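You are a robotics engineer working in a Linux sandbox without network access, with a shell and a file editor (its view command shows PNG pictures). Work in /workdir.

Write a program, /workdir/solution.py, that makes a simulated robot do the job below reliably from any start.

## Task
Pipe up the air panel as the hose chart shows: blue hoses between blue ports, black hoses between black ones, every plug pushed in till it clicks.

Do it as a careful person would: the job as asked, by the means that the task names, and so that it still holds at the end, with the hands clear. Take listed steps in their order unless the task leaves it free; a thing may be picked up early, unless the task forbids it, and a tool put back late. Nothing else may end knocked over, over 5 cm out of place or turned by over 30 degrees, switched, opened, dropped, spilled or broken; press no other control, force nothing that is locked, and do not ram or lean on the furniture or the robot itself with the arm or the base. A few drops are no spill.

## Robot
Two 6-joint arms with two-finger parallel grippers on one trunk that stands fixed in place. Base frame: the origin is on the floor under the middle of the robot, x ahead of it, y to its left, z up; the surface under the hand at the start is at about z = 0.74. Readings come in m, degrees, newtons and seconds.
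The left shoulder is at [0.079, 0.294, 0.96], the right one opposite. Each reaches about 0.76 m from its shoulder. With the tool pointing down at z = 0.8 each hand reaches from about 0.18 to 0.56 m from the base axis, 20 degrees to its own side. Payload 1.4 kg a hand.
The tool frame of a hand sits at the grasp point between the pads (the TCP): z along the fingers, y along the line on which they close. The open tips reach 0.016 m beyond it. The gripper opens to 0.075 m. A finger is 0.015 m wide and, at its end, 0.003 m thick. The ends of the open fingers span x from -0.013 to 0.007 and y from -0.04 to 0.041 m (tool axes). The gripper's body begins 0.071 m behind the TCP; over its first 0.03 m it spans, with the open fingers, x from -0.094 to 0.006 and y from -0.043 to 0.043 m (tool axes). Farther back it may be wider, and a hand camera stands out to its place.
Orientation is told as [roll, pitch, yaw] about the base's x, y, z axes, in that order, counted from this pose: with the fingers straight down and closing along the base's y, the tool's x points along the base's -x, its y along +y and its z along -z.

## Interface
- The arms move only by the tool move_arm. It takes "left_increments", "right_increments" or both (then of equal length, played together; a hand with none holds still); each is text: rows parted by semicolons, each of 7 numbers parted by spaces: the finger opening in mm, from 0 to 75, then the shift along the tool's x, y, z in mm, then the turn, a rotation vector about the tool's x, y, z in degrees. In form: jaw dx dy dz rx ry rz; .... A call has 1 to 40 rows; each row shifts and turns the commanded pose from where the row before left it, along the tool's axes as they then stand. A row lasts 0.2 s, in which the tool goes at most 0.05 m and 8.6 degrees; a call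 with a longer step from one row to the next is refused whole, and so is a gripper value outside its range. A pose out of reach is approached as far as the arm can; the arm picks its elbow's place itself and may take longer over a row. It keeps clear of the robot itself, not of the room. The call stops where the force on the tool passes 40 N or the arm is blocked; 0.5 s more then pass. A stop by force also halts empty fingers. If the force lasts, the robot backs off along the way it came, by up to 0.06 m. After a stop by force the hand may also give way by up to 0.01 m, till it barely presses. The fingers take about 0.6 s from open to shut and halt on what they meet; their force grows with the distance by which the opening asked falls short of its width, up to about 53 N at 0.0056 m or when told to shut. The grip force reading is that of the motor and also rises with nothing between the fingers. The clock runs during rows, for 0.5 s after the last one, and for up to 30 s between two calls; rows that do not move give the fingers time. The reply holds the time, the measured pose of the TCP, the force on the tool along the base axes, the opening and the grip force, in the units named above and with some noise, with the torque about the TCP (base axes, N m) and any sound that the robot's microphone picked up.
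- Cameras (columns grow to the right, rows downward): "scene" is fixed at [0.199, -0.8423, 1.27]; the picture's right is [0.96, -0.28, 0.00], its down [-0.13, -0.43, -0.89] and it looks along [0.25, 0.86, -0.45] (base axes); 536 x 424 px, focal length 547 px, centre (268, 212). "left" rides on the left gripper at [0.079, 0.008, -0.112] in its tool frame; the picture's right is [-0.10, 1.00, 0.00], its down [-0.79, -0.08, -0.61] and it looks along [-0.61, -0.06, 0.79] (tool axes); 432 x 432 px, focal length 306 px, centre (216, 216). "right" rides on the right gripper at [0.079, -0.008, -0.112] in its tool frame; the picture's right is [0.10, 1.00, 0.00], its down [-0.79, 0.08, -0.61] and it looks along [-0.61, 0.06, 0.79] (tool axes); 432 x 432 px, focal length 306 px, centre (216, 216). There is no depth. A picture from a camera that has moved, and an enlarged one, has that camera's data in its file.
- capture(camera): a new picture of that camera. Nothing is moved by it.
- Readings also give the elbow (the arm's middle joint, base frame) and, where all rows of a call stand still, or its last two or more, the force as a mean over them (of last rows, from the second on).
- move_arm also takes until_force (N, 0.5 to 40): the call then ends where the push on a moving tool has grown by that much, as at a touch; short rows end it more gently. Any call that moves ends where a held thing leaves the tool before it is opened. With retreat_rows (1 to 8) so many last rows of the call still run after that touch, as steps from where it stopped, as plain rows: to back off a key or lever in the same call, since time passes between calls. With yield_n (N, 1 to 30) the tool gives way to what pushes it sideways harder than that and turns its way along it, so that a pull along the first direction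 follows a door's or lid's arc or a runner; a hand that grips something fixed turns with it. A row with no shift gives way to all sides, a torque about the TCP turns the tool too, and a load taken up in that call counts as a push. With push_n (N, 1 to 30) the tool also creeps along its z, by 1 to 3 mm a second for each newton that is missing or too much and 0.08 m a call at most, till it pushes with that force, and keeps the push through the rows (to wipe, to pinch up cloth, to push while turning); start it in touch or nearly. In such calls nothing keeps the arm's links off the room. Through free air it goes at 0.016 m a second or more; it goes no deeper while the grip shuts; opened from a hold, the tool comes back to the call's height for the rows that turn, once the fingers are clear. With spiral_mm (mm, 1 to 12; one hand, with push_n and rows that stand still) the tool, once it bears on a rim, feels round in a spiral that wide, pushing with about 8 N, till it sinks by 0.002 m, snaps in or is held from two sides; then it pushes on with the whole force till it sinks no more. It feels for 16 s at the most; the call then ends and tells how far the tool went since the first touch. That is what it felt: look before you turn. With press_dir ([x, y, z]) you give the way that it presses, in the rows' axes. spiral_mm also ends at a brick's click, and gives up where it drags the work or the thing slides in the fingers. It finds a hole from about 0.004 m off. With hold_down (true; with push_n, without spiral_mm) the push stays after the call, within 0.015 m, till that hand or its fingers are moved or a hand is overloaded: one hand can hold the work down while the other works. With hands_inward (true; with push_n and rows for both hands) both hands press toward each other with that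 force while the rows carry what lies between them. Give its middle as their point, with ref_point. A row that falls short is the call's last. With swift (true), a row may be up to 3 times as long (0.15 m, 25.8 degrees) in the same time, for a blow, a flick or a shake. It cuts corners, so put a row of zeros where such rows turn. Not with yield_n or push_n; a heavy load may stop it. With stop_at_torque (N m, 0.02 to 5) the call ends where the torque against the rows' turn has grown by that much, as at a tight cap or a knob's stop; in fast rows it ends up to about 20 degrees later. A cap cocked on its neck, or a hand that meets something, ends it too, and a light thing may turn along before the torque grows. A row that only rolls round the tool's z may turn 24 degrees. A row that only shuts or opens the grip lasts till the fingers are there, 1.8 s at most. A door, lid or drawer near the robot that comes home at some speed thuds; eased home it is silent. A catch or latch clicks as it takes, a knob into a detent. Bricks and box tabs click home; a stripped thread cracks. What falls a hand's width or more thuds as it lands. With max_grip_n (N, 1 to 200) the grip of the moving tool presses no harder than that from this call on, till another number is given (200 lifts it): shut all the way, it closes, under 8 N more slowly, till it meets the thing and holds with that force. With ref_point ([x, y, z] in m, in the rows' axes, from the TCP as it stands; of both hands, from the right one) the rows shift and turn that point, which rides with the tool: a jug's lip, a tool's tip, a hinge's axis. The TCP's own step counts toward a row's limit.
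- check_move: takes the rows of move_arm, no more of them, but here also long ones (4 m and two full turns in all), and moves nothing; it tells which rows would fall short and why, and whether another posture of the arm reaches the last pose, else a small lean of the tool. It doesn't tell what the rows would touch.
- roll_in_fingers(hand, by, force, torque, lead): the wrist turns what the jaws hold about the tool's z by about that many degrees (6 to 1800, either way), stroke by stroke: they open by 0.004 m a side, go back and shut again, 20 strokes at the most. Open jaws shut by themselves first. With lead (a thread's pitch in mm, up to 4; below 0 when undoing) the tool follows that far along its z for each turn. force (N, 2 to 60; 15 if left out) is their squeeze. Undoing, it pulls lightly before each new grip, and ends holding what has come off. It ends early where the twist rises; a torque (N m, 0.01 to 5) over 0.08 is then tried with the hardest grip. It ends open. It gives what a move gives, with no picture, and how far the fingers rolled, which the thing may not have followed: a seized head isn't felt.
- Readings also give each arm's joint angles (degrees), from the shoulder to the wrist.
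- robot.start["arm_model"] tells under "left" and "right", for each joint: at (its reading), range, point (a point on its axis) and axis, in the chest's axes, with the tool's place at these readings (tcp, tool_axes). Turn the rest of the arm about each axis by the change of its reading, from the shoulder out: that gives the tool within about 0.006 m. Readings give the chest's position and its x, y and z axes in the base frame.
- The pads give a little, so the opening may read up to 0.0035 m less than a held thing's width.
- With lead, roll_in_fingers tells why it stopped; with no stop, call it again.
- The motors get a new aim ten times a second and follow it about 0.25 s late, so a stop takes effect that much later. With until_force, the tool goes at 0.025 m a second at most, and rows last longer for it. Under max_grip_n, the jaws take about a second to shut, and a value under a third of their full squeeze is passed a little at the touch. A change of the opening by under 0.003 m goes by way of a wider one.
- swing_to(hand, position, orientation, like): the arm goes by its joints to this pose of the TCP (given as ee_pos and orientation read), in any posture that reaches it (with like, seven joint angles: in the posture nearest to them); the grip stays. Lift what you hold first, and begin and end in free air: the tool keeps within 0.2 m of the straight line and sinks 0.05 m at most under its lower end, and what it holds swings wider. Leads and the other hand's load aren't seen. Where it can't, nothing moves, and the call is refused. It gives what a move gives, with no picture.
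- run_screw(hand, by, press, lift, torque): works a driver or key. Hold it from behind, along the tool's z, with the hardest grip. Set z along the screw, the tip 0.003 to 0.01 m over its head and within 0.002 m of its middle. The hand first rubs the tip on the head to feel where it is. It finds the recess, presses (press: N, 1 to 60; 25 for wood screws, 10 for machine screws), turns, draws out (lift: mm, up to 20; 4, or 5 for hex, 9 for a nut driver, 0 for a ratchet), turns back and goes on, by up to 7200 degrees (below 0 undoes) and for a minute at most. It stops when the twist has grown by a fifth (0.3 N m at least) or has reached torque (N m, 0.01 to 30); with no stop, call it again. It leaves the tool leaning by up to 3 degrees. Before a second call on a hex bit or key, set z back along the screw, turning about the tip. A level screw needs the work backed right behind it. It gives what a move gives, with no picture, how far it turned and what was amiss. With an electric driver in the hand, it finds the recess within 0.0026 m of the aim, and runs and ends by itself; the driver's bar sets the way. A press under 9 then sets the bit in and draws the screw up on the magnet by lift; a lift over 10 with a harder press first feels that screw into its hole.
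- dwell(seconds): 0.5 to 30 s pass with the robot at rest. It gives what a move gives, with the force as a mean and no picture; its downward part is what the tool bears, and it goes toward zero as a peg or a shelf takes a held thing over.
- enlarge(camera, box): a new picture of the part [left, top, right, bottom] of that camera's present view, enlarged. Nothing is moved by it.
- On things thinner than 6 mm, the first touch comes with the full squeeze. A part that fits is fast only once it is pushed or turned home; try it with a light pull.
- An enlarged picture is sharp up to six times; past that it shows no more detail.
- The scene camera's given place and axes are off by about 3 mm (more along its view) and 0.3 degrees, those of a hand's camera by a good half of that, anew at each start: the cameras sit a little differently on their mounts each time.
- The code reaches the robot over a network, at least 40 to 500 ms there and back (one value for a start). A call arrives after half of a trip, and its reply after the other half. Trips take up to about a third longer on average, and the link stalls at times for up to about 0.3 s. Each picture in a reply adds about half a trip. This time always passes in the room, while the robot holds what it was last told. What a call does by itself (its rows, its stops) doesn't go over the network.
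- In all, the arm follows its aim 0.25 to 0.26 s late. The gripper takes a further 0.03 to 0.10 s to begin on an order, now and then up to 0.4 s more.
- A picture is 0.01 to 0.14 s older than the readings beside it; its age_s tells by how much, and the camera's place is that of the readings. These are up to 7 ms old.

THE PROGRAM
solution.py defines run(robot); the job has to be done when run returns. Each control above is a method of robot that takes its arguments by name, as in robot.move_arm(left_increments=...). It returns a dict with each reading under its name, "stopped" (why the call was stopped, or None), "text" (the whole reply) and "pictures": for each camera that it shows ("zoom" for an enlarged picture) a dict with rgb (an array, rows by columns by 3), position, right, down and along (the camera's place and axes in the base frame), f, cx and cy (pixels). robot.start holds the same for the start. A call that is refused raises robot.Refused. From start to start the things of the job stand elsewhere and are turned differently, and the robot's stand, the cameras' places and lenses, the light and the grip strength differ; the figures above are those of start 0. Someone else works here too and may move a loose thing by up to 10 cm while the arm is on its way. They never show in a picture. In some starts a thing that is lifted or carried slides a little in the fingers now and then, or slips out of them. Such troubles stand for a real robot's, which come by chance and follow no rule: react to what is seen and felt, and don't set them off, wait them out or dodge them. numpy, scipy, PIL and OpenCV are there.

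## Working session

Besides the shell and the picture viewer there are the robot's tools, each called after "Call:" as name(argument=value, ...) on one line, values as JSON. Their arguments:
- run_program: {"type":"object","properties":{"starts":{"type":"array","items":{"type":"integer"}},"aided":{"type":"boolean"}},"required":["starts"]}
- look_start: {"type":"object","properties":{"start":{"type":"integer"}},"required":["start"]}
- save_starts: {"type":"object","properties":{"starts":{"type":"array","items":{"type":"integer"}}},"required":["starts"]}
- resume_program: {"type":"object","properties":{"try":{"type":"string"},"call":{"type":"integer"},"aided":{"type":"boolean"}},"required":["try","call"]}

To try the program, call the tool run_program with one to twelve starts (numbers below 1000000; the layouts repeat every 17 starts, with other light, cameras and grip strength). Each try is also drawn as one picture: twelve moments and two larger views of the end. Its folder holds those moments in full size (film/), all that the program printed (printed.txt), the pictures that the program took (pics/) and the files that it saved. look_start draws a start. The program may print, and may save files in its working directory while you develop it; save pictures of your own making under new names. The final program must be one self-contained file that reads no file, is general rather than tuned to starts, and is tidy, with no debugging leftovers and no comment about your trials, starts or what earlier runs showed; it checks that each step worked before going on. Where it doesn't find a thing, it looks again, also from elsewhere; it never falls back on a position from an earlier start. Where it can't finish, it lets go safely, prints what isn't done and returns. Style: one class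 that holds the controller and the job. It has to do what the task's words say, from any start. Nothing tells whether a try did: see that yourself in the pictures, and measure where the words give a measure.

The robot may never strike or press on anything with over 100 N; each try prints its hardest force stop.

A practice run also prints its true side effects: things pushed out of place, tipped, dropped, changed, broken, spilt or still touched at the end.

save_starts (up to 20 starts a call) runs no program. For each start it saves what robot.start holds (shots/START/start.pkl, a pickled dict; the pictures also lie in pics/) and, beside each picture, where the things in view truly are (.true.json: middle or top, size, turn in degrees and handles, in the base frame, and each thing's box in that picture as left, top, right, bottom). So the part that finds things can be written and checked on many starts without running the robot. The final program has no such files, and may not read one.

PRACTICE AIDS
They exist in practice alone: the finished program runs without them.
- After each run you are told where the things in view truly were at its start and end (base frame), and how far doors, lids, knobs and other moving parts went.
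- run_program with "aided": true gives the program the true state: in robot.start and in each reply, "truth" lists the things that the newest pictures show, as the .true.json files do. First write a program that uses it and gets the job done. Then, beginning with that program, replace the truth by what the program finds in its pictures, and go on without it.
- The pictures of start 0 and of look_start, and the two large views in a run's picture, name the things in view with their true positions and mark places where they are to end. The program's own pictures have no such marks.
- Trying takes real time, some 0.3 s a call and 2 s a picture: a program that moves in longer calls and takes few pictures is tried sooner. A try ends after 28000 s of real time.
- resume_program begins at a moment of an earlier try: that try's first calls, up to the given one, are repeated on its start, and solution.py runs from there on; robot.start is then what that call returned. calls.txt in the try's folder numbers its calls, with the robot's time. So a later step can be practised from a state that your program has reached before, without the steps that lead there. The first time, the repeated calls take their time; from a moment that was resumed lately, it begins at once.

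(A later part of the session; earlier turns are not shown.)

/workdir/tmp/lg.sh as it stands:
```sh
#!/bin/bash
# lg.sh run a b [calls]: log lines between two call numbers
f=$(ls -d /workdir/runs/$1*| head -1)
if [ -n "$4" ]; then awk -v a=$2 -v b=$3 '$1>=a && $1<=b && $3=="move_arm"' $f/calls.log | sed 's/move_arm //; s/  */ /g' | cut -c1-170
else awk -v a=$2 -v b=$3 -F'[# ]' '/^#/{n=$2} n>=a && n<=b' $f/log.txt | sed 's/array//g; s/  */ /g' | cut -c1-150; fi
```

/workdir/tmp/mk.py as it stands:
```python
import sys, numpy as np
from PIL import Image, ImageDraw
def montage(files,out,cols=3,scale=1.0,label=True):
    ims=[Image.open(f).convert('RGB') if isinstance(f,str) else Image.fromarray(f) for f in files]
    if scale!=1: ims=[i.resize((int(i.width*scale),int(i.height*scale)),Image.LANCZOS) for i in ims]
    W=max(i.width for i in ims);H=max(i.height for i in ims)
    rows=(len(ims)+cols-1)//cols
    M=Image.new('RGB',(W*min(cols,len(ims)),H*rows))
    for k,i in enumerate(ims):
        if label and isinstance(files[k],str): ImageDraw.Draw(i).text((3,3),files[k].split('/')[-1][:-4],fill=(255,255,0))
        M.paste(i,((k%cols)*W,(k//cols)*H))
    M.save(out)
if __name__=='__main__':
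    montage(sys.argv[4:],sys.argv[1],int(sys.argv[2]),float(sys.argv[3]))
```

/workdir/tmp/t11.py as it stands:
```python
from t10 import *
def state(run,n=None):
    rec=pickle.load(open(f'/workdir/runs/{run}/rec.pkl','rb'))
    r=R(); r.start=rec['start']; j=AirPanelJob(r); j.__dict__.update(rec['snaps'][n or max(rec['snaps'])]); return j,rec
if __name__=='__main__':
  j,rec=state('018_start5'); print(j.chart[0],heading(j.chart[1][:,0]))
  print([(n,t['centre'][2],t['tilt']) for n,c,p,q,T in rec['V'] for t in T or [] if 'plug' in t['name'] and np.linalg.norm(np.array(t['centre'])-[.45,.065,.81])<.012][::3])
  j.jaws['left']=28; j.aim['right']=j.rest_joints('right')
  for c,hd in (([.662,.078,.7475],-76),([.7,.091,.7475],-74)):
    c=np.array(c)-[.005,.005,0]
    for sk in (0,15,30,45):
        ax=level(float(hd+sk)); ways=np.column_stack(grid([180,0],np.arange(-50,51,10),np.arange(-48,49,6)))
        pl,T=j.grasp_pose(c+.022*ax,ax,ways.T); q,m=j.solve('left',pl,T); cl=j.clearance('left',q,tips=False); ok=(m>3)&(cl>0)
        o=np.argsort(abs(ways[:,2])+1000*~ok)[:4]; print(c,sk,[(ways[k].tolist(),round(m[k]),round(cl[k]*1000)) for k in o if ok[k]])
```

```bash
cd /workdir; cat dev/p5_pick.py dev/p6_hang.py
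```

```text
    # ---------------------------------------------------------------- taking a plug from the table

    def plan_grasp(self, hand, tip, axis):
        """The merit (up to 1) of the best way to take a lying plug, and the hand's skew, lean and bank.

        A hand that is turned round or leans too little can't seat the plug, but can draw it nearer.
        """
        ways = np.array(grid(np.r_[-24:25:8, 156:205:8], [PICK_LEAN, 31, 15, 0], np.arange(-24, 25, 8)))
        (skew, lean, bank), (places, tools) = ways, self.grasp_pose(tip, axis, ways)
        rating = np.minimum(*(self.rate(hand, places + rise * UP, tools, 0.012, tips=False)[1] for rise in (0, HOVER)))
        merit = np.where((lean > 30) & (skew < 90), np.exp((lean - PICK_LEAN) / 50), 0.4) * (0.6 + 0.4 * rating)
        merit *= (rating > 0.1) * np.exp(-(bank / 26) ** 2 - (bank / 26) ** 6 - 2 * level(skew)[:, 1] ** 2)
        return merit.max(), ways[:, merit.argmax()]

    @staticmethod
    def grasp_pose(tip, axis, way):
        tools = tool_axes(heading(axis) + 180 + way[0], way[1], way[2])
        return tip - GRIP_AT * axis - tools @ PAD, tools

    def rate_plug(self, hand, view, tip, axis):
        """The grasp of a plug that lies in this view, with regard to what lies where the fingers go."""
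        depth, offset = (MM * values[:, None] for values in grid(np.arange(16, 40, 2), np.r_[-18:-10, 11:19]))
        pixels = project(view, tip - depth * axis + offset * np.cross(UP, axis))
        covered = sum(sample(tint(view["rgb"], colour), pixels) for colour in COLOURS)
        crowding, missed = min(1.0, 6 * np.mean(past_fingers(view, pixels) * covered)), count_near(tip, self.misses)
        merit, way = self.plan_grasp(hand, tip, axis)
        return Grasp(merit * (1 - 0.5 * crowding) * 0.5 ** missed, way, tip, axis, crowding > 0.3 or missed > 0)

    def inspect(self, hand, colour, grasp):
        """Rate a grasp anew from a close look at the plug and its hose.

        Lifting a hose from under another could knot the two.  And a hose keeps its curve: taken by
        the plug from which it curves to the far side, its arch later stands clear of the valve ports.
        """
        view = self.look_at(hand, grasp.tip - 0.135 * grasp.axis, 0.3, heading(-grasp.axis), 20, radius=0.1)
        if view is None:
            return grasp._replace(merit=0.8 * grasp.merit)
        near = self.close_up(hand, grasp.tip - 0.02 * grasp.axis, 0.05)
        seen = self.nearest_plug(near, colour, grasp.tip)
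        if seen and np.all(past_fingers(near, project(near, seen[0] - np.outer([0, PLUG_LENGTH], seen[1])))):
            grasp = self.rate_plug(hand, near, *seen)
        points, ways = self.follow_hose(view, colour, grasp.tip, grasp.axis)
        buried = self.crossed_over(view, colour, points[:410], ways[:410])
        curve = np.interp(SIDE[hand] * (ways[-1] - ways[0]), [-15, 0], [1, 0.55])
        return grasp._replace(merit=grasp.merit * curve * (0.3 if buried else 1))

    def nearest_plug(self, view, colour, tip):
        """The tip and axis of the lying plug that is seen about here, or None."""
        seen = [plug for plug in self.lying_plugs(view, colour) if np.linalg.norm(plug[0] - tip) < 0.018]
        return min(seen, key=lambda plug: np.linalg.norm(plug[0] - tip), default=None)

    def survey(self, hand, colour):
        """Look over one side of the table; gives the best grasp of a loose plug, and the hoses' bends."""
        best, bends, inspected, known, self.lying = Grasp(0), [], [], self.lying, []
        self.park(OTHER[hand])
        self.jaws[hand] = 75
        for looks, (along, across) in enumerate(SURVEY_SPOTS):
            spot = np.r_[self.panel[:2] + [along, SIDE[hand] * across], self.table]
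            view = self.look_at(hand, spot, 0.28, 90 * SIDE[hand], 20)
            if view is None:
                continue
            bends += self.hose_bends(view, colour)
            grasps = [self.rate_plug(hand, view, tip, axis) for tip, axis in self.lying_plugs(view, colour)]
            self.lying += [grasp.tip for grasp in grasps]
            for port in self.half_fitted():
                grasps = [grasp for grasp in grasps if not count_near(grasp.tip, known)
                          and np.linalg.norm(grasp.tip - self.ports()[port]) < HOSE_SPAN]
            for grasp in sorted(grasps, key=lambda grasp: -grasp.merit):
                if grasp.merit > best.merit and not count_near(grasp.tip, inspected, 0.01):
                    inspected.append(grasp.tip)
                    best = max(best, self.inspect(hand, colour, grasp), key=lambda grasp: grasp.merit)
            if best.merit > max(0.75 - 0.1 * looks, FAIR_GRASP):
                break
        if self.half_fitted():
            self.lying = known
        nearest = [min((np.linalg.norm(bend[1] - tip) for tip in self.lying), default=1) for bend in bends]
        return best, [bend for bend, distance in zip(bends, nearest) if 0.06 < distance < 0.24]

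    def fetch(self, colour):
        """Take a loose plug of this colour, or else lay a hose out so that one can be taken."""
        for hand in HANDS if colour == "blue" else HANDS[::-1]:
            grasp, bends = self.survey(hand, colour)
            by_bend = grasp.merit < (0.01 if self.just_laid_out else FAIR_GRASP) and not self.half_fitted()
            self.just_laid_out = by_bend and self.lay_out(hand, bends)
            if self.just_laid_out:
                return
            if grasp.merit > 0:
                self.pick(hand, colour, grasp)
                return
        raise Setback(f"no loose {colour} plug is to be seen within reach")

    def lay_out(self, hand, bends):
        """Take a hose by its bend and lay it beside the panel, plugs inward; tells whether one was in reach."""
        if not bends:
            return False
        sharpness, points, ways = (np.array(values)[:, None] for values in zip(*bends))
        flip, lean = grid((0, 180), np.arange(-40, 41, 10))
        tools, self.jaws[hand] = tool_axes(ways + flip, lean), 34
        places = points - tools @ PAD
        joints, merit = self.rate(hand, places + HOVER * UP, tools, hoses=True)
        merit = np.minimum(merit, self.rate(hand, places, tools, 0.02, tips=False)[1])
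        missed = np.array([count_near(point, self.misses, 0.03) for point in points])[:, None]
        preference = (merit > 0.3) * (3 + merit + sharpness - abs(lean) / 90 - missed)
        best = np.unravel_index(preference.argmax(), merit.shape)
        if merit[best] <= 0.3:
            return False
        self.misses.append(points[best[0], 0])
        self.travel({hand: joints[best]})
        self.reach(hand, places[best] + 0.008 * UP, tools[best], 0.003)
        self.lower(hand, places[best][2] - 0.001)
        self.set_jaws(hand, 0, rest=4)
        width = self.state[hand + "_width"]
        self.glide(hand, HOVER * UP, 0.01)
        if not 0.0007 < (width + self.state[hand + "_width"]) / 2 < 0.007:
            raise Setback(f"the {hand} hand caught no hose")
        high = np.r_[self.panel[:2] + [0.02, 0.2 * SIDE[hand]], self.table + 0.24]
        joints, merit = self.rate(hand, high, tool_axes(0, np.arange(0, -41, -5)))
        self.travel({hand: joints[merit.argmax()]}, 0.025)
        self.glide(hand, [0, 0.01 * SIDE[hand], -0.06], 0.01)
        self.glide(hand, [0, 0.19 * SIDE[hand], -0.15], 0.015)
        self.let_go(hand)
        return True

    def pick(self, hand, colour, grasp):
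        _, way, tip, axis, crowded = grasp
        self.misses.append(tip)
        self.lying = [other for other in self.lying if np.linalg.norm(other - tip) > 0.06]
        askew = abs(np.sin(np.radians(way[0])))
        self.jaws[hand] = 28 + 15 * askew
        place, tool = self.grasp_pose(tip, axis, way)
        self.travel({hand: self.solve(hand, place + HOVER * UP, tool)[0]})
        for height in (0.018, 0.007):
            view = self.close_up(hand, tip - 0.02 * axis, 0.042)
            seen = self.nearest_plug(view, colour, tip)
            if seen is None or angle(seen[1], axis) > 20:
                raise Setback("the plug isn't where it was")
            tip, axis, _ = self.fit_plug(view, *seen, np.eye(3), [0.002, 0.002, 0.002, 0.01, 0.01, 0.05])
            place, tool = self.grasp_pose(tip, axis, way)
            if crowded and height < 0.01:
                self.set_jaws(hand, 19 + 20 * askew, rest=2)
            self.reach(hand, place + height * UP, tool, 0.0015)
        self.lower(hand, place[2] - 0.001)
        self.grip(hand, tip, axis)
        self.glide(hand, HOVER * UP, 0.01)
        self.check_grip(hand)
        self.misses.pop()
        self.takes_left = 3
        self.measure_held(hand, colour)

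    def grip(self, hand, tip, axis):
        place, tool = self.pose(hand)
        self.set_jaws(hand, 0, rest=4)
        self.held[hand] = (tip - place) @ tool * [1, 0, 1], unit(axis @ tool * [1, 0, 1])
        self.tip_distances[hand] = []

    def check_grip(self, *hands):
        for hand in hands:
            width = self.state[hand + "_width"]
            if not 0.009 < width < 0.0145:
                self.held[hand] = None
                raise Setback(f"the {hand} hand holds no plug (opening {width / MM:.1f} mm)")

    def held_plug(self, hand):
        place, tool = self.pose(hand)
        return place + tool @ self.held[hand][0], tool @ self.held[hand][1]

    def measure_held(self, hand, colour, view=None, slants=(0,)):
        """See how the plug sits in the fingers, where it may have swung by these angles; tells whether it was seen."""
        (tip, axis), (place, tool) = self.held_plug(hand), self.pose(hand)
        view, pivot = view or self.close_up(hand, tip - 0.015 * axis, 0.032), place + tool @ PAD
        fits = [self.plug_near(view, colour, pivot + swing @ (tip - pivot), swing @ axis, 0.012, 10, held=True)
                for swing in turn(np.outer(np.radians(slants), tool[:, 1]))]
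        if not any(fits):
            return False
        fit = fits[np.argmax([fit[2] - 0.07 * bool(slant) if fit else 0 for fit, slant in zip(fits, slants)])]
        eye = view["position"]
        # Only an outline that is clear all round tells the plug's distance and slant.
        if fit[2] > 0.84:
            if angle(fit[1], axis) > 6:
                self.tip_distances[hand] = []
            self.tip_distances[hand].append(np.linalg.norm(fit[0] - eye))
            axis = fit[1]
        distance = np.median(self.tip_distances[hand][-3:] or np.linalg.norm(tip - eye))
        self.held[hand] = (eye + distance * unit(fit[0] - eye) - place) @ tool, unit(axis @ tool * [1, 0, 1])
        return True

    def sits_well(self, hand):
        """Whether the hand can stand the plug upright on a port and stay clear of the panel."""
        tip, axis = self.held[hand]
        return 44 < angle(axis, UP) < 66 and axis[0] > 0 and 0.02 < (tip - PAD) @ axis < 0.036

    def lay_down(self, hand):
        """Draw a plug that sits badly to a free place on the table where it can be taken well, and let it go."""
        along, across, way = grid(np.arange(-0.11, 0.11, 0.03), np.arange(0.01, 0.26, 0.02), np.arange(-250, -69, 15))
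        tips = np.column_stack([self.panel[0] + along, self.panel[1] + SIDE[hand] * across, self.table + 0 * along])
        tips, axes = tips + BODY_RADIUS * UP, level(SIDE[hand] * way)
        tip, axis = self.held[hand]
        tools = tool_axes(heading(axes) + 180 * (axis[0] > 0), np.sign(axis[0]) * (90 - angle(axis, UP)))
        places = tips - tools @ tip
        behind, merit = self.rate(hand, places + 0.03 * UP - 0.1 * axes, tools, 0.015)
        for poses in ((places, tools), self.grasp_pose(tips, axes, (0, PICK_LEAN, 0))):
            merit = np.minimum(merit, self.rate(hand, *poses, 0.025, tips=False)[1])
        merit = np.minimum(merit, self.room(tips - GRIP_AT * axes + 0.02 * UP) / 0.025)
        for other in self.lying:
            merit = np.minimum(merit, np.linalg.norm((tips - other)[:, :2] * [1, 0.4], axis=1) / 0.08)
        for port in self.half_fitted():
            slack = HOSE_SPAN - np.linalg.norm(tips - 0.07 * axes - self.ports()[port], axis=1)
            merit = np.minimum(merit, slack / 0.05)
        k = np.argmax(merit + 3 * (merit > 0.2) - abs(way + 100) / 150 - abs(along) - 2 * abs(across - 0.21))
        if merit[k] <= 0:
            raise Setback("there is no place to lay the plug down")
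        if self.half_fitted():
            behind[k] = self.solve(hand, places[k] + 0.03 * UP, tools[k])[0]
        self.travel({hand: behind[k]}, 0.025)
        self.reach(hand, places[k] + 0.015 * UP, tools[k], 0.004)
        self.lower(hand, places[k][2])
        self.let_go(hand)

    # ---------------------------------------------------------------- taking the other plug in the air

    def hang_offset(self, hand, tools):
        """From the tool to the middle of the plug that hangs at the far end of the held hose."""
        tip, axis = self.held[hand]
        out = -tools @ axis
        half = np.radians(angle(out, -UP))[..., None] / 2
        bend = 2 * HOSE_BEND * (np.sin(half) * unit(out * [1, 1, 0]) + (1 - np.cos(half)) * UP)
        return tools @ (tip - PLUG_LENGTH * axis + 2 * PAD) + bend - (HOSE_LENGTH + PLUG_LENGTH - GRIP_AT) * UP

    def taking_joints(self, hand, points, back, axis=-UP, other_joints=None):
        """The best joints, and their rating, to wait this far from each point where a plug hangs."""
        yaws, tilt = SIDE[hand] * np.arange(-100, 1, 10), self.lined_up(np.eye(3), -UP, axis)
        tools, ahead = tilt @ tool_axes(yaws, TAKE_LEAN), level(yaws) @ tilt.T
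        places = points[..., None, :] - tools @ PAD
        tools = np.broadcast_to(tools, places.shape + (3,))
        rating = self.rate(hand, places + 0.02 * ahead, tools, hoses=True, other_joints=other_joints)[1]
        joints, waiting = self.rate(hand, places - back * ahead, tools, hoses=True, other_joints=other_joints)
        rating = np.minimum(rating, waiting) - abs(SIDE[hand] * yaws + 45) / 300
        best = np.argmax(rating, -1)[..., None]
        return np.take_along_axis(joints, best[..., None], -2)[..., 0, :], rating.max(-1)

    def plan_meeting(self, holder):
        """The holder's joints for dangling the free plug where the other hand can take it, and that place.

        The hose leaves the holder toward the other hand, so that it can't wind round the fingers later.
        """
        along, across = grid(np.arange(-0.08, 0.07, 0.02), np.arange(0.05, 0.24, 0.02))
        points = np.column_stack([self.panel[0] + along, self.panel[1] + SIDE[holder] * across,
                                  np.full(len(along), self.table + HANG_HEIGHT)])
        yaw, lean, roll = grid(np.arange(-45, 31, 15), np.arange(-95, -44, 10), np.arange(-120, 121, 15))
        tools = tool_axes(SIDE[holder] * yaw, lean) @ turn(np.outer(np.radians(roll), UP))
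        axis = self.held[holder][1]
        tools = tools[(tools @ axis)[:, 1] * SIDE[holder] > 0.5 * abs(axis[0])]
        places = points[:, None] - self.hang_offset(holder, tools)
        joints, margin = self.solve(holder, places, np.broadcast_to(tools, places.shape + (3,)))
        holding = np.minimum((margin - 3) / 12, 1) - abs(angle(tools @ axis, UP) - 80) / 100
        holding -= abs(heading(tools[..., 2])) / 300
        joints = joints[range(len(points)), holding.argmax(1)]
        taking = self.taking_joints(OTHER[holder], points, 0.08, other_joints=joints[:, None])[1]
        best = np.argmax(np.minimum(holding.max(1), taking) + 2 * across - 2 * abs(along + 0.04))
        return joints[best], points[best]

    def lift_hose(self, holder):
        """Raise the held plug till the other one hangs free; gives the place where it should hang."""
        joints, point = self.plan_meeting(holder)
        if abs(joints[5] - self.aim[holder][5]) > 1.5:
            place = np.r_[point[0], point[1] + 0.06 * SIDE[holder], self.table + 0.25]
            fingers_down = self.solve(holder, place, tool_axes(0, -12))[0]
            for roll in (self.aim[holder][5], joints[5]):
                self.travel({holder: np.r_[fingers_down[:5], roll]}, 0.03)
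        self.travel({holder: joints}, 0.025)
        self.check_grip(holder)
        return point

    def find_hanging(self, hand, colour, point):
        """Wait near where a plug should hang and look for it, also from farther back; gives its tip and axis."""
        for look, (back, rise) in enumerate(((0.08, 0), (0.11, 0.04), (0.11, -0.02))):
            rise += 0.02 * (self.setbacks % 3)
            self.travel({hand: self.taking_joints(hand, point + rise * UP, back)[0]})
            self.call("dwell", seconds=2)
            view = self.capture(hand) if look else self.close_up(hand, point, 0.08)
            plug = self.plug_near(view, colour, point - GRIP_AT * UP, -UP, 0.06 + 0.025 * look, 20 + 10 * look)
            if plug:
                return plug[:2]
        raise Setback("the hanging plug isn't to be seen")

    def take_hanging(self, holder, colour):
        self.takes_left -= 1
        hand, point = OTHER[holder], self.lift_hose(holder)
        self.jaws[hand] = 75
        tip, axis = self.find_hanging(hand, colour, point)
        if tip[2] + GRIP_AT > point[2] + 0.04:
            self.takes_left -= 1
            raise Setback("the hose doesn't hang free")
        if self.taking_joints(hand, tip - GRIP_AT * axis, 0.05, axis)[1] < 0.3:
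            self.glide(holder, np.minimum(point - tip + GRIP_AT * axis, [1, 1, 0]), step=0.01)
            tip, axis = self.find_hanging(hand, colour, point)
        joints, rating = self.taking_joints(hand, tip - GRIP_AT * axis, 0.05, axis)
        if rating < -0.2:
            raise Setback("the plug hangs out of reach")
        self.travel({hand: joints}, 0.02)
        slant, tool = np.radians(-TAKE_LEAN), self.aimed(hand)[1]
        for k in range(7):
            self.check_grip(holder)
            view = self.close_up(hand, tip - 0.02 * axis, 0.035 if k else 0.055)
            plug = self.plug_near(view, colour, tip, axis, 0.03, 16)
            if plug is None:
                raise Setback("the hanging plug was lost from sight")
            tip, axis, _ = plug
            ahead = unit(np.cross(axis, np.cross(tool[:, 2], axis)))
            grip = tip - GRIP_AT * axis + 0.001 * (ahead - axis)
            miss = grip - self.pose(hand)[0] - self.pose(hand)[1] @ PAD
            if k and np.all(np.abs([miss @ ahead, miss @ tool[:, 1], miss @ axis]) < [0.003, 0.007, 0.0025]):
                self.grip(hand, tip, axis)
                self.check_grip(hand, holder)
                self.measure_held(hand, colour)
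                self.takes_left = 3
                return
            if k > 1 and miss @ ahead > 0.005:
                slant, grip = slant + 0.05, grip - 0.005 * ahead
            wanted = self.lined_up(tool, [np.sin(slant), 0, np.cos(slant)], axis)
            if self.rate(hand, grip - wanted @ PAD, wanted)[1] > 0:
                tool = wanted
            self.jaws[hand] = 40
            self.reach(hand, grip - tool @ PAD, tool, 0.002, 0.012)
        raise Setback("the hanging plug keeps dodging the fingers")

    @staticmethod
    def lined_up(tools, local, direction):
        """These tool axes, turned the shortest way till a direction in the tool frame lies as wanted."""
        now = tools @ local
        return turn(unit(np.cross(now, direction)) * np.radians(angle(now, direction))[..., None]) @ tools

    def let_go(self, hand, distance=0.05):
        self.set_jaws(hand, max(self.jaws[hand], 28), rest=2)
        self.held[hand] = None
        self.withdraw(hand, distance, np.outer([0, 0.3, 0.6], UP) - self.aimed(hand)[1][:, 2])

    def hand_over(self, hand):
        """Let a plug that sits badly hang from the other hand, so that it can be taken anew."""
        joints, point = self.plan_meeting(OTHER[hand])
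        below = self.taking_joints(hand, point + 0.06 * UP, 0.02, other_joints=joints)[0]
        self.travel({OTHER[hand]: joints, hand: below}, 0.025)
        self.let_go(hand)
```

```bash
cd /workdir; tmp/lg.sh 038_start3416 453 462 c; echo; tmp/lg.sh 038_start3416 570 579 c; echo; tmp/lg.sh 038_start1706 482 492 c; cat tmp/t61.py; cd tmp; python3 t61.py 036 | tail -12; python3 t61.py 038 | tail -12
```

```text
454 830.6 | r [ 0.42 -0.183 0.823] lag [-2.7 -0.9 -1.8] F [-3.1, -1.8, 7.0] w 11.5 
455 832.6 | r [ 0.42 -0.185 0.821] lag [5.6 4. 9.4] F [-2.2, -0.7, 4.1] w 11.5 
456 834.1 | r [ 0.419 -0.185 0.818] lag [11.5 5.5 15.5] F [-3.0, -2.3, 11.9] w 11.5 
457 835.7 | r [ 0.418 -0.184 0.815] lag [15.7 7.9 20.9] F [-2.0, -0.2, 10.4] w 11.5 
458 837.2 | r [ 0.418 -0.183 0.81 ] lag [19.6 10.3 25.9] F [-10.5, -8.5, 25.2] w 11.5 snap
459 838.7 | r [ 0.421 -0.182 0.814] lag [20. 12.7 33.9] F [-8.0, -6.1, 13.0] w 11.5 
460 839.9 | r [ 0.421 -0.182 0.814] lag [-2.5 -0.7 -1.6] F [-5.4, -6.0, 12.1] w 11.5 
461 842.7 | r [ 0.421 -0.181 0.815] lag [-2.3 -0.7 -0.5] F [-0.2, -1.4, -0.8] w 27.5 
462 844.6 | r [ 0.39 -0.213 0.834] lag [-0.7 -1.5 -6.1] F [3.1, 0.0, -3.6] w 27.5 

570 1044.9 | l [0.389 0.094 0.801] lag [-0.3 0.5 2.7] F [0.8, 1.4, 1.8] w 29.6 
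572 1046.6 | l [0.385 0.094 0.789] lag [-3.5 4.1 15.3] F [3.4, 1.0, 27.0] w 29.5 
573 1047.7 | l [0.386 0.092 0.789] lag [-5.8 6.8 15.3] F [3.2, 4.4, 26.6] w 29.4 
574 1049.0 | l [0.387 0.092 0.79 ] lag [-5.9 9.1 13.7] F [3.1, 3.7, 25.8] w 29.2 
576 1050.7 | l [0.385 0.09 0.789] lag [-8.5 7.2 13.2] F [2.6, 1.4, 26.7] w 21.2 
577 1052.0 | l [0.385 0.09 0.791] lag [-9.8 4.5 44.8] F [2.4, 1.2, 16.5] w 21.4 
578 1053.5 | l [0.387 0.092 0.791] lag [1.4 2.3 0.3] F [-0.1, 3.9, 15.2] w 28.2 
579 1055.5 | l [0.383 0.095 0.834] lag [ -1.6 3.6 -10.6] F [2.3, -0.4, -3.2] w 28.2 

483 932.7 | r [ 0.334 -0.109 0.839] lag [-3.3 -0.8 -1.5] F [-1.1, 0.5, 3.2] w 11.5 
485 935.4 | r [ 0.333 -0.11 0.826] lag [-4.2 -1.8 -2.2] F [-4.1, -2.4, 8.8] w 11.5 
486 937.5 | r [ 0.333 -0.11 0.824] lag [3.2 6.3 7.9] F [-6.9, -2.7, 11.2] w 11.5 
487 939.3 | r [ 0.332 -0.11 0.821] lag [ 7.9 10.5 14.1] F [-3.0, -2.1, 9.9] w 11.5 
488 941.0 | r [ 0.332 -0.111 0.817] lag [11.2 13.6 18.7] F [-11.2, -6.8, 22.7] w 11.5 snap
489 942.8 | r [ 0.335 -0.107 0.819] lag [11. 15.8 25.1] F [-10.6, -8.6, 20.8] w 11.5 
490 944.0 | r [ 0.336 -0.106 0.818] lag [-3.2 -0.8 -2.1] F [-12.3, -11.5, 22.7] w 11.5 
491 945.6 | r [ 0.335 -0.106 0.816] lag [-3.5 -1.3 -4.2] F [-2.6, -2.5, 2.2] w 27.9 
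492 947.8 | r [ 0.31 -0.134 0.846] lag [ 0.9 0.6 -3.9] F [3.3, 0.5, -2.6] w 27.9 
from t11 import *
import sys,re,collections
C=collections.Counter(); E=collections.Counter()
for d in sorted(sum((glob.glob('/workdir/runs/%s_*'%a) for a in sys.argv[1:]),[])):
    run=d.split('/')[-1]; rec=pickle.load(open(d+'/rec.pkl','rb')); L=open(d+'/log.txt').read(); V=rec['V']
    P=rec['guess']+rec['errors'][:4]; ports=PORTS@turn(P[3]*UP).T+P[:3]
    for k,pt in enumerate(ports):
        s=[t['centre'][2] for n,c,p,q,T in V for t in T or [] if 'plug' in t['name'] and np.linalg.norm((np.array(t['centre'])-pt)[:2])<.016 and .8<t['centre'][2]<.812]
        if s: C[s[0],s[-1]]+=1; E[k]+=s[-1]>.8075
print(sorted(C.items()),sorted(E.items()))
[((0.807, 0.807), 87), ((0.807, 0.808), 5), ((0.807, 0.809), 1), ((0.808, 0.808), 15), ((0.808, 0.809), 1)] [(0, 1), (1, 2), (2, 2), (3, 2), (4, 2), (5, 1), (6, 2), (7, 1), (8, 2), (9, 5), (10, 1), (11, 1)]
[((0.807, 0.807), 73), ((0.807, 0.808), 12), ((0.808, 0.808), 1)] [(0, 0), (1, 1), (2, 0), (3, 1), (4, 3), (5, 1), (6, 1), (7, 1), (8, 1), (9, 4), (10, 0), (11, 0)]
```

```bash
cd /workdir; tmp/lg.sh 038_start3416 209 330 | grep -v " port \|held .* True [3-9]" | cut -c1-200 | head -70
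```

```text
#209 t366 CHECK from 199 struck {0} mouths [(201, ([0.347, 0.014, 0.795])), (203, ([0.347, 0.014, 0.795])), (206, ([0.347, 0.014, 0.795]))]
#209 t366 STEP (0, 8) held [] seated [1, 8, 9]
#223 t393 survey left 0.00 bends 121
#238 t423 survey right 0.00 bends 0
FEED blue: no loose blue plug is to be seen within reach
#241 t431 STEP (0, 8) held [] seated [1, 8, 9]
#254 t458 JUDGE left [0.341 0.19 0.746] 0.41 -> 0.22 moved 0 turned 0 False (1, 0)
#258 t475 survey left 0.22 [24 31 0] c [0.356 0.174 0.746] err [-13.1 15.8 -0.1] tilt 90/90 head 132 crowd False bends 119
FEED blue: the plug isn't where it was
#262 t489 STEP (0, 8) held [] seated [1, 8, 9]
#267 t497 JUDGE left [0.291 0.162 0.746] 0.86 -> 0.51 moved 4 turned 4 False (54, 80)
#273 t508 survey left 0.51 [-8 38 0] c [0.282 0.182 0.746] err [-6.3 1.1 -0.1] tilt 90/90 head -64 crowd False bends 1
#286 t528 grip left c [0.284 0.183 0.746] err [-8.3 2.2 -0.5] tilt 90/90 w 0.0116
#288 t530 held left True 1 tip [19.7 -1.1 30.3] ang 38.1 side -0.0 out 26.8 off 2.2 c [0.286 0.182 0.783] err [-4.3 0.6 -1.3] tilt 90/90
#288 t530 STEP (0, 8) held ['left'] seated [1, 8, 9]
#290 t537 held left True 2 tip [18.7 -0.2 30.2] ang 38.1 side -0.0 out 25.9 off 2.8 c [0.347 0.015 1.023] err [-1.4 -3. -1. ] tilt 1/1
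#291 t541 at ports {'left': 0} {'left': -47}
#303 t555 !! move_arm None snap
#306 t558 pushed left True calls 7 gap [-0.5 0.2 6. ] true miss (ahead,left) [0.5 0.2] tilt 1
#310 t570 STEP (3, 11) held [] seated [0, 1, 8, 9]
#315 t577 JUDGE right [ 0.304 -0.287 0.746] 1.00 -> 0.55 moved 0 turned 0 False (58, -121)
#318 t579 JUDGE right [ 0.463 -0.272 0.746] 1.00 -> 1.00 moved 0 turned 0 False (58, 117)
#318 t579 survey right 1.00 [ 0 38 0] c [ 0.454 -0.291 0.746] ax [0.44 0.9 0. ] head 64 crowd False bends 0
#328 t593 grip right c [ 0.456 -0.293 0.745] ax [0.43 0.9 0. ] w 0.0116
#330 t595 held right True 1 tip [19.3 0.6 29.5] ang 37.3 side -0.0 out 26.0 off 2.3 c [ 0.456 -0.294 0.778] ax [0.43 0.9 0.01]
#330 t595 STEP (3, 11) held ['right'] seated [0, 1, 8, 9]
#330 t595 meeting [ 0.387 -0.301 0.899] holder [ 0.386 -0.349 1.263] yaw -0 bend 81
```

```bash
cd /workdir; tmp/lg.sh 038_start3416 540 900 | grep -v " port \|held .* True [3-9]" | cut -c1-200 | head -90
```

```text
#542 t985 pushed right True calls 6 gap [ 0.6 -0.4 7.1] true miss (ahead,left) [0.6 0. ] tilt 0
#546 t997 STEP (4, 6) held [] seated [0, 1, 2, 3, 5, 7, 8, 9, 10, 11]
#551 t1005 JUDGE left [0.366 0.104 0.746] 0.15 -> 0.12 moved 3 turned 0 True (8, -8)
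#560 t1019 JUDGE left [0.415 0.086 0.746] 0.15 -> 0.09 moved 0 turned 0 True (1, 0)
#569 t1039 JUDGE left [0.367 0.104 0.746] 0.31 -> 0.11 moved 15 turned 24 True (3, -7)
#569 t1039 survey left 0.12 [-8 0 0] c [0.386 0.095 0.746] err [-5.2 2.1 -3.1] tilt 90/77 head 156 crowd True bends 0
#569 t1039 NOTE lay_out 0
#569 t1039 NOTE done False [0.341 0.19 0.746]
#577 t1052 LAG 46 ['reach', 'glide', 'play'] ('left', 'aim', ([33., 50., 88., 39., 89., -2.]), 'is', ([32., 44., 86., 47., 88., -2.]))
#577 t1052 !! move_arm stopped in row 3 (left hand): the force on the tool passed its limit at 47 N (the readings are from after the stop); the comman
STOPPER blue: a move was stopped in row 3 (left hand): the force on the tool passed its limit at 47 N (the readings are from after the stop); the comm
#580 t1059 STEP (4, 6) held [] seated [0, 1, 2, 3, 5, 7, 8, 9, 10, 11]
#585 t1067 JUDGE left [0.36 0.107 0.746] 0.08 -> 0.06 moved 3 turned 4 True (9, -6)
#594 t1082 JUDGE left [0.404 0.077 0.746] 0.33 -> 0.18 moved 0 turned 0 False (1, 0)
#600 t1096 survey left 0.18 [180 0 -8] c [0.387 0.091 0.746] err [ 2. -4.8 -4.1] tilt 90/72 head -40 crowd False bends 0
#600 t1096 NOTE lay_out 0
#600 t1096 NOTE done False [0.366 0.104 0.746]
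STOPPER blue: the plug isn't where it was
#606 t1114 STEP (4, 6) held [] seated [0, 1, 2, 3, 5, 7, 8, 9, 10, 11]
#611 t1122 JUDGE left [0.361 0.108 0.746] 0.08 -> 0.06 moved 3 turned 4 True (8, -4)
#620 t1137 JUDGE left [0.409 0.085 0.746] 0.12 -> 0.07 moved 0 turned 0 True (1, 0)
#626 t1150 survey left 0.07 [164 0 0] c [0.389 0.093 0.746] err [ 3.6 -3.4 -4.1] tilt 90/72 head -20 crowd True bends 0
#626 t1150 NOTE lay_out 0
#626 t1150 NOTE done False [0.404 0.077 0.746]
STOPPER blue: the plug isn't where it was
#631 t1165 STEP (4, 6) held [] seated [0, 1, 2, 3, 5, 7, 8, 9, 10, 11]
#636 t1173 JUDGE left [0.33 0.13 0.746] 0.36 -> 0.36 moved 2 turned 4 False (58, -50)
#648 t1196 survey left 0.36 [ 0 0 -8] c [0.349 0.118 0.746] err [-5.1 0.3 -1.1] tilt 90/86 head 148 crowd False bends 0
#648 t1196 NOTE lay_out 0
#648 t1196 NOTE done False [0.409 0.085 0.746]
#658 t1213 grip left c [0.348 0.118 0.744] err [-5.6 1.7 -2.5] tilt 90/88 w 0.0116
#660 t1215 held left True 1 tip [25.9 -0.9 12.2] ang 1.5 side -0.0 out 25.9 off -0.5 c [0.346 0.117 0.782] err [-5.5 -1. -2.3] tilt 89/89
#660 t1215 STEP (4, 6) held ['left'] seated [0, 1, 2, 3, 5, 7, 8, 9, 10, 11]
#669 t1233 laid [0.359 0.17 0.806]
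#669 t1233 STEP (4, 6) held [] seated [0, 1, 2, 3, 5, 7, 8, 9, 10, 11]
#674 t1238 JUDGE left [0.339 0.151 0.746] 0.96 -> 0.53 moved 3 turned 0 False (1, 0)
#680 t1248 survey left 0.53 [ 8 38 0] c [0.358 0.163 0.746] err [-5.4 1.9 -0.1] tilt 90/90 head -148 crowd False bends 56
#694 t1267 grip left c [0.356 0.161 0.745] err [-7.7 8.3 -1.6] tilt 90/93 w 0.0112
#696 t1270 held left True 1 tip [21.1 0.4 32.6] ang 37.0 side 0.0 out 29.3 off 3.8 c [0.356 0.159 0.775] err [-6.5 1.2 -0.3] tilt 91/91
#696 t1270 STEP (4, 6) held ['left'] seated [0, 1, 2, 3, 5, 7, 8, 9, 10, 11]
#696 t1270 meeting [0.287 0.159 0.899] holder [0.283 0.205 1.262] yaw -0 bend 81
#699 t1283 !! move_arm None pop
#702 t1294 hanging c [0.299 0.174 0.891] err [-1.3 2.7 0.6] tilt 9/21 moved [13.5 18.2 -4.5]
#706 t1299 hanging c [0.284 0.162 0.89 ] err [-1.2 2.6 0.3] tilt 8/22 moved [-1.8 5.8 -4.9]
#708 t1307 hanging c [0.282 0.161 0.892] err [-1.2 2.6 1.8] tilt 18/21 moved [-0. 2.4 2.3]
#710 t1309 hanging c [0.28 0.158 0.892] err [-2.9 -0.2 2.1] tilt 20/21 moved [-1.6 -2.2 0.6]
#713 t1312 hanging c [0.282 0.157 0.892] err [-0.6 -1.2 1.9] tilt 20/21 moved [ 2.3 -1. -0.2]
#714 t1314 grip right c [0.282 0.157 0.892] err [ 1.4 -1.2 1.9] tilt 20/21 w 0.0116
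#715 t1314 held right True 1 tip [24. 1.1 24.4] ang 30.4 side 0.0 out 27.0 off -1.5 c [0.279 0.157 0.892] err [-1.9 -1. 1.9] tilt 21/21
#715 t1314 STEP (4, 6) held ['left', 'right'] seated [0, 1, 2, 3, 5, 7, 8, 9, 10, 11]
#717 t1323 held left True 2 tip [20.9 0.1 33. ] ang 36.3 side 0.0 out 29.2 off 4.6 c [0.43 0.033 1.032] err [-1.7 -2.6 -1.4] tilt 1/2
#718 t1323 held right True 2 tip [23.7 0.9 24.4] ang 30.5 side 0.0 out 26.7 off -1.4 c [ 0.347 -0.12 1.03 ] err [-0. -1.7 -2.9] tilt 1/2
#719 t1327 at ports {'left': 6, 'right': 4} {'left': -47, 'right': 19}
#720 t1327 held left True 2 tip [20.2 0.4 32.8] ang 36.3 side -0.0 out 28.6 off 4.9 c [0.426 0.036 0.866] err [-2.9 -1.2 -1.5] tilt 1/1
#731 t1343 !! move_arm None snap
#734 t1346 pushed left True calls 7 gap [ 0.4 -0.2 8. ] true miss (ahead,left) [-1.8 -0.2] tilt 1
#750 t1372 !! move_arm None snap
#753 t1375 pushed right True calls 7 gap [-0. 0.2 6.9] true miss (ahead,left) [-1. 0.1] tilt 1
#767 t1407 CHECK from 757 struck {0} mouths [(759, ([0.347, 0.014, 0.795])), (761, ([0.347, 0.014, 0.795])), (764, ([0.347, 0.014, 0.795])), (766, ([0
#767 t1407 STEP (0, 8) held [] seated [1, 2, 3, 4, 5, 6, 7, 8, 9, 10, 11]
#772 t1420 JUDGE left [0.347 0.093 0.746] 0.32 -> 0.18 moved 4 turned 4 False (58, 34)
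#784 t1448 survey left 0.18 [180 0 -8] c [0.336 0.074 0.746] err [-3.2 -4.2 -9.1] tilt 90/84 head 60 crowd False bends 0
#793 t1464 grip left c [0.338 0.082 0.747] err [ 2.5 1.9 -8.1] tilt 90/84 w 0.0114
#795 t1466 held left True 0 tip [-26.5 -1. 16.5] ang -179.4 side 0.0 out 26.5 off -4.8 c [0.339 0.079 0.783] err [-0.9 2.1 -9.2] tilt 90/84
#795 t1466 STEP (0, 8) held ['left'] seated [1, 2, 3, 4, 5, 6, 7, 8, 9, 10, 11]
FEED blue: a pose is out of reach
#795 t1466 STEP (0, 8) held ['left'] seated [1, 2, 3, 4, 5, 6, 7, 8, 9, 10, 11]
FEED blue: a pose is out of reach
#795 t1466 STEP (0, 8) held ['left'] seated [1, 2, 3, 4, 5, 6, 7, 8, 9, 10, 11]
FEED blue: a pose is out of reach
#795 t1466 STEP (0, 8) held ['left'] seated [1, 2, 3, 4, 5, 6, 7, 8, 9, 10, 11]
FEED blue: a pose is out of reach
#795 t1466 STEP (0, 8) held ['left'] seated [1, 2, 3, 4, 5, 6, 7, 8, 9, 10, 11]
#805 t1488 laid [0.361 0.147 0.811]
#805 t1488 STEP (0, 8) held [] seated [1, 2, 3, 4, 5, 6, 7, 8, 9, 10, 11]
#811 t1506 JUDGE left [0.388 0.144 0.746] 0.40 -> 0.22 moved 0 turned 0 False (26, 56)
#827 t1544 JUDGE left [0.521 0.091 0.746] 0.40 -> 0.22 moved 0 turned 0 False (1, 0)
#827 t1544 survey left 0.22 [180 0 0] c [0.366 0.144 0.746] err [-3.2 1.2 -3.1] tilt 90/101 head 0 crowd False bends 0
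#838 t1562 grip left c [0.366 0.144 0.743] err [-2.6 1.6 -6.1] tilt 90/101 w 0.0115
#840 t1564 held left True 0 tip [-28.2 -0.3 8.7] ang -180.0 side 0.0 out 28.2 off 3.3 c [0.368 0.143 0.783] err [-0.3 1.1 -2.7] tilt 90/101
#840 t1564 STEP (0, 8) held ['left'] seated [1, 2, 3, 4, 5, 6, 7, 8, 9, 10, 11]
#850 t1584 laid [0.361 0.147 0.803]
#850 t1584 STEP (0, 8) held [] seated [1, 2, 3, 4, 5, 6, 7, 8, 9, 10, 11]
#855 t1594 JUDGE left [0.39 0.131 0.746] 0.40 -> 0.22 moved 2 turned 0 False (1, 0)
#870 t1625 JUDGE left [0.519 0.087 0.746] 0.40 -> 0.22 moved 0 turned 0 False (1, 0)
#870 t1625 survey left 0.22 [180 0 0] c [0.372 0.143 0.746] err [-2.3 0.9 -3.1] tilt 90/101 head -32 crowd False bends 0
#883 t1647 grip left c [0.372 0.141 0.744] err [-1.7 -1.2 -4.8] tilt 90/101 w 0.0116
#885 t1649 held left True 0 tip [-27.4 -0.7 9.1] ang -180.0 side 0.0 out 27.4 off 2.9 c [0.372 0.141 0.783] err [-1.3 -1.5 -4. ] tilt 90/101
#885 t1649 STEP (0, 8) held ['left'] seated [1, 2, 3, 4, 5, 6, 7, 8, 9, 10, 11]
#895 t1670 laid [0.363 0.147 0.803]
```

```bash
cd /workdir; ls runs/038_start3416 | head -20; ls runs/038_start3416/film; cat tmp/w.py | head -30; python3 tmp/w.py 038_start3416 195 290
```

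```text
calls.log
calls.txt
film
film.png
full.log
log.txt
pics
printed.txt
rec.pkl
solution.py
text.log
00_0s.png
01_56s.png
02_143s.png
03_230s.png
04_447s.png
05_688s.png
06_946s.png
07_1165s.png
08_1598s.png
09_1970s.png
10_2554s.png
11_2738s.png
import sys,pickle,glob; sys.path.insert(0,'/workdir/tmp')
from mk import montage
import numpy as np, cv2
ims=[]; A=sys.argv[1:]
while A:
    run,a,b=A[:3]; A=A[3:]; rec=pickle.load(open(glob.glob(f'/workdir/runs/{run}*')[0]+'/rec.pkl','rb'))
    for n,c,p,q,t in [v for v in rec['V'] if int(a)<=v[0]<=int(b)]:
        im=np.ascontiguousarray(p['rgb'][::-1,::-1] if c!='scene' else p['rgb']).copy(); im=cv2.resize(im,(300,300),interpolation=cv2.INTER_AREA); cv2.putText(im,f'{run[-3:]} {n} {c[0]}',(4,16),0,.55,(255,255,0),2); ims.append(im)
montage(ims[:16],'/workdir/tmp/a.png',4)
```

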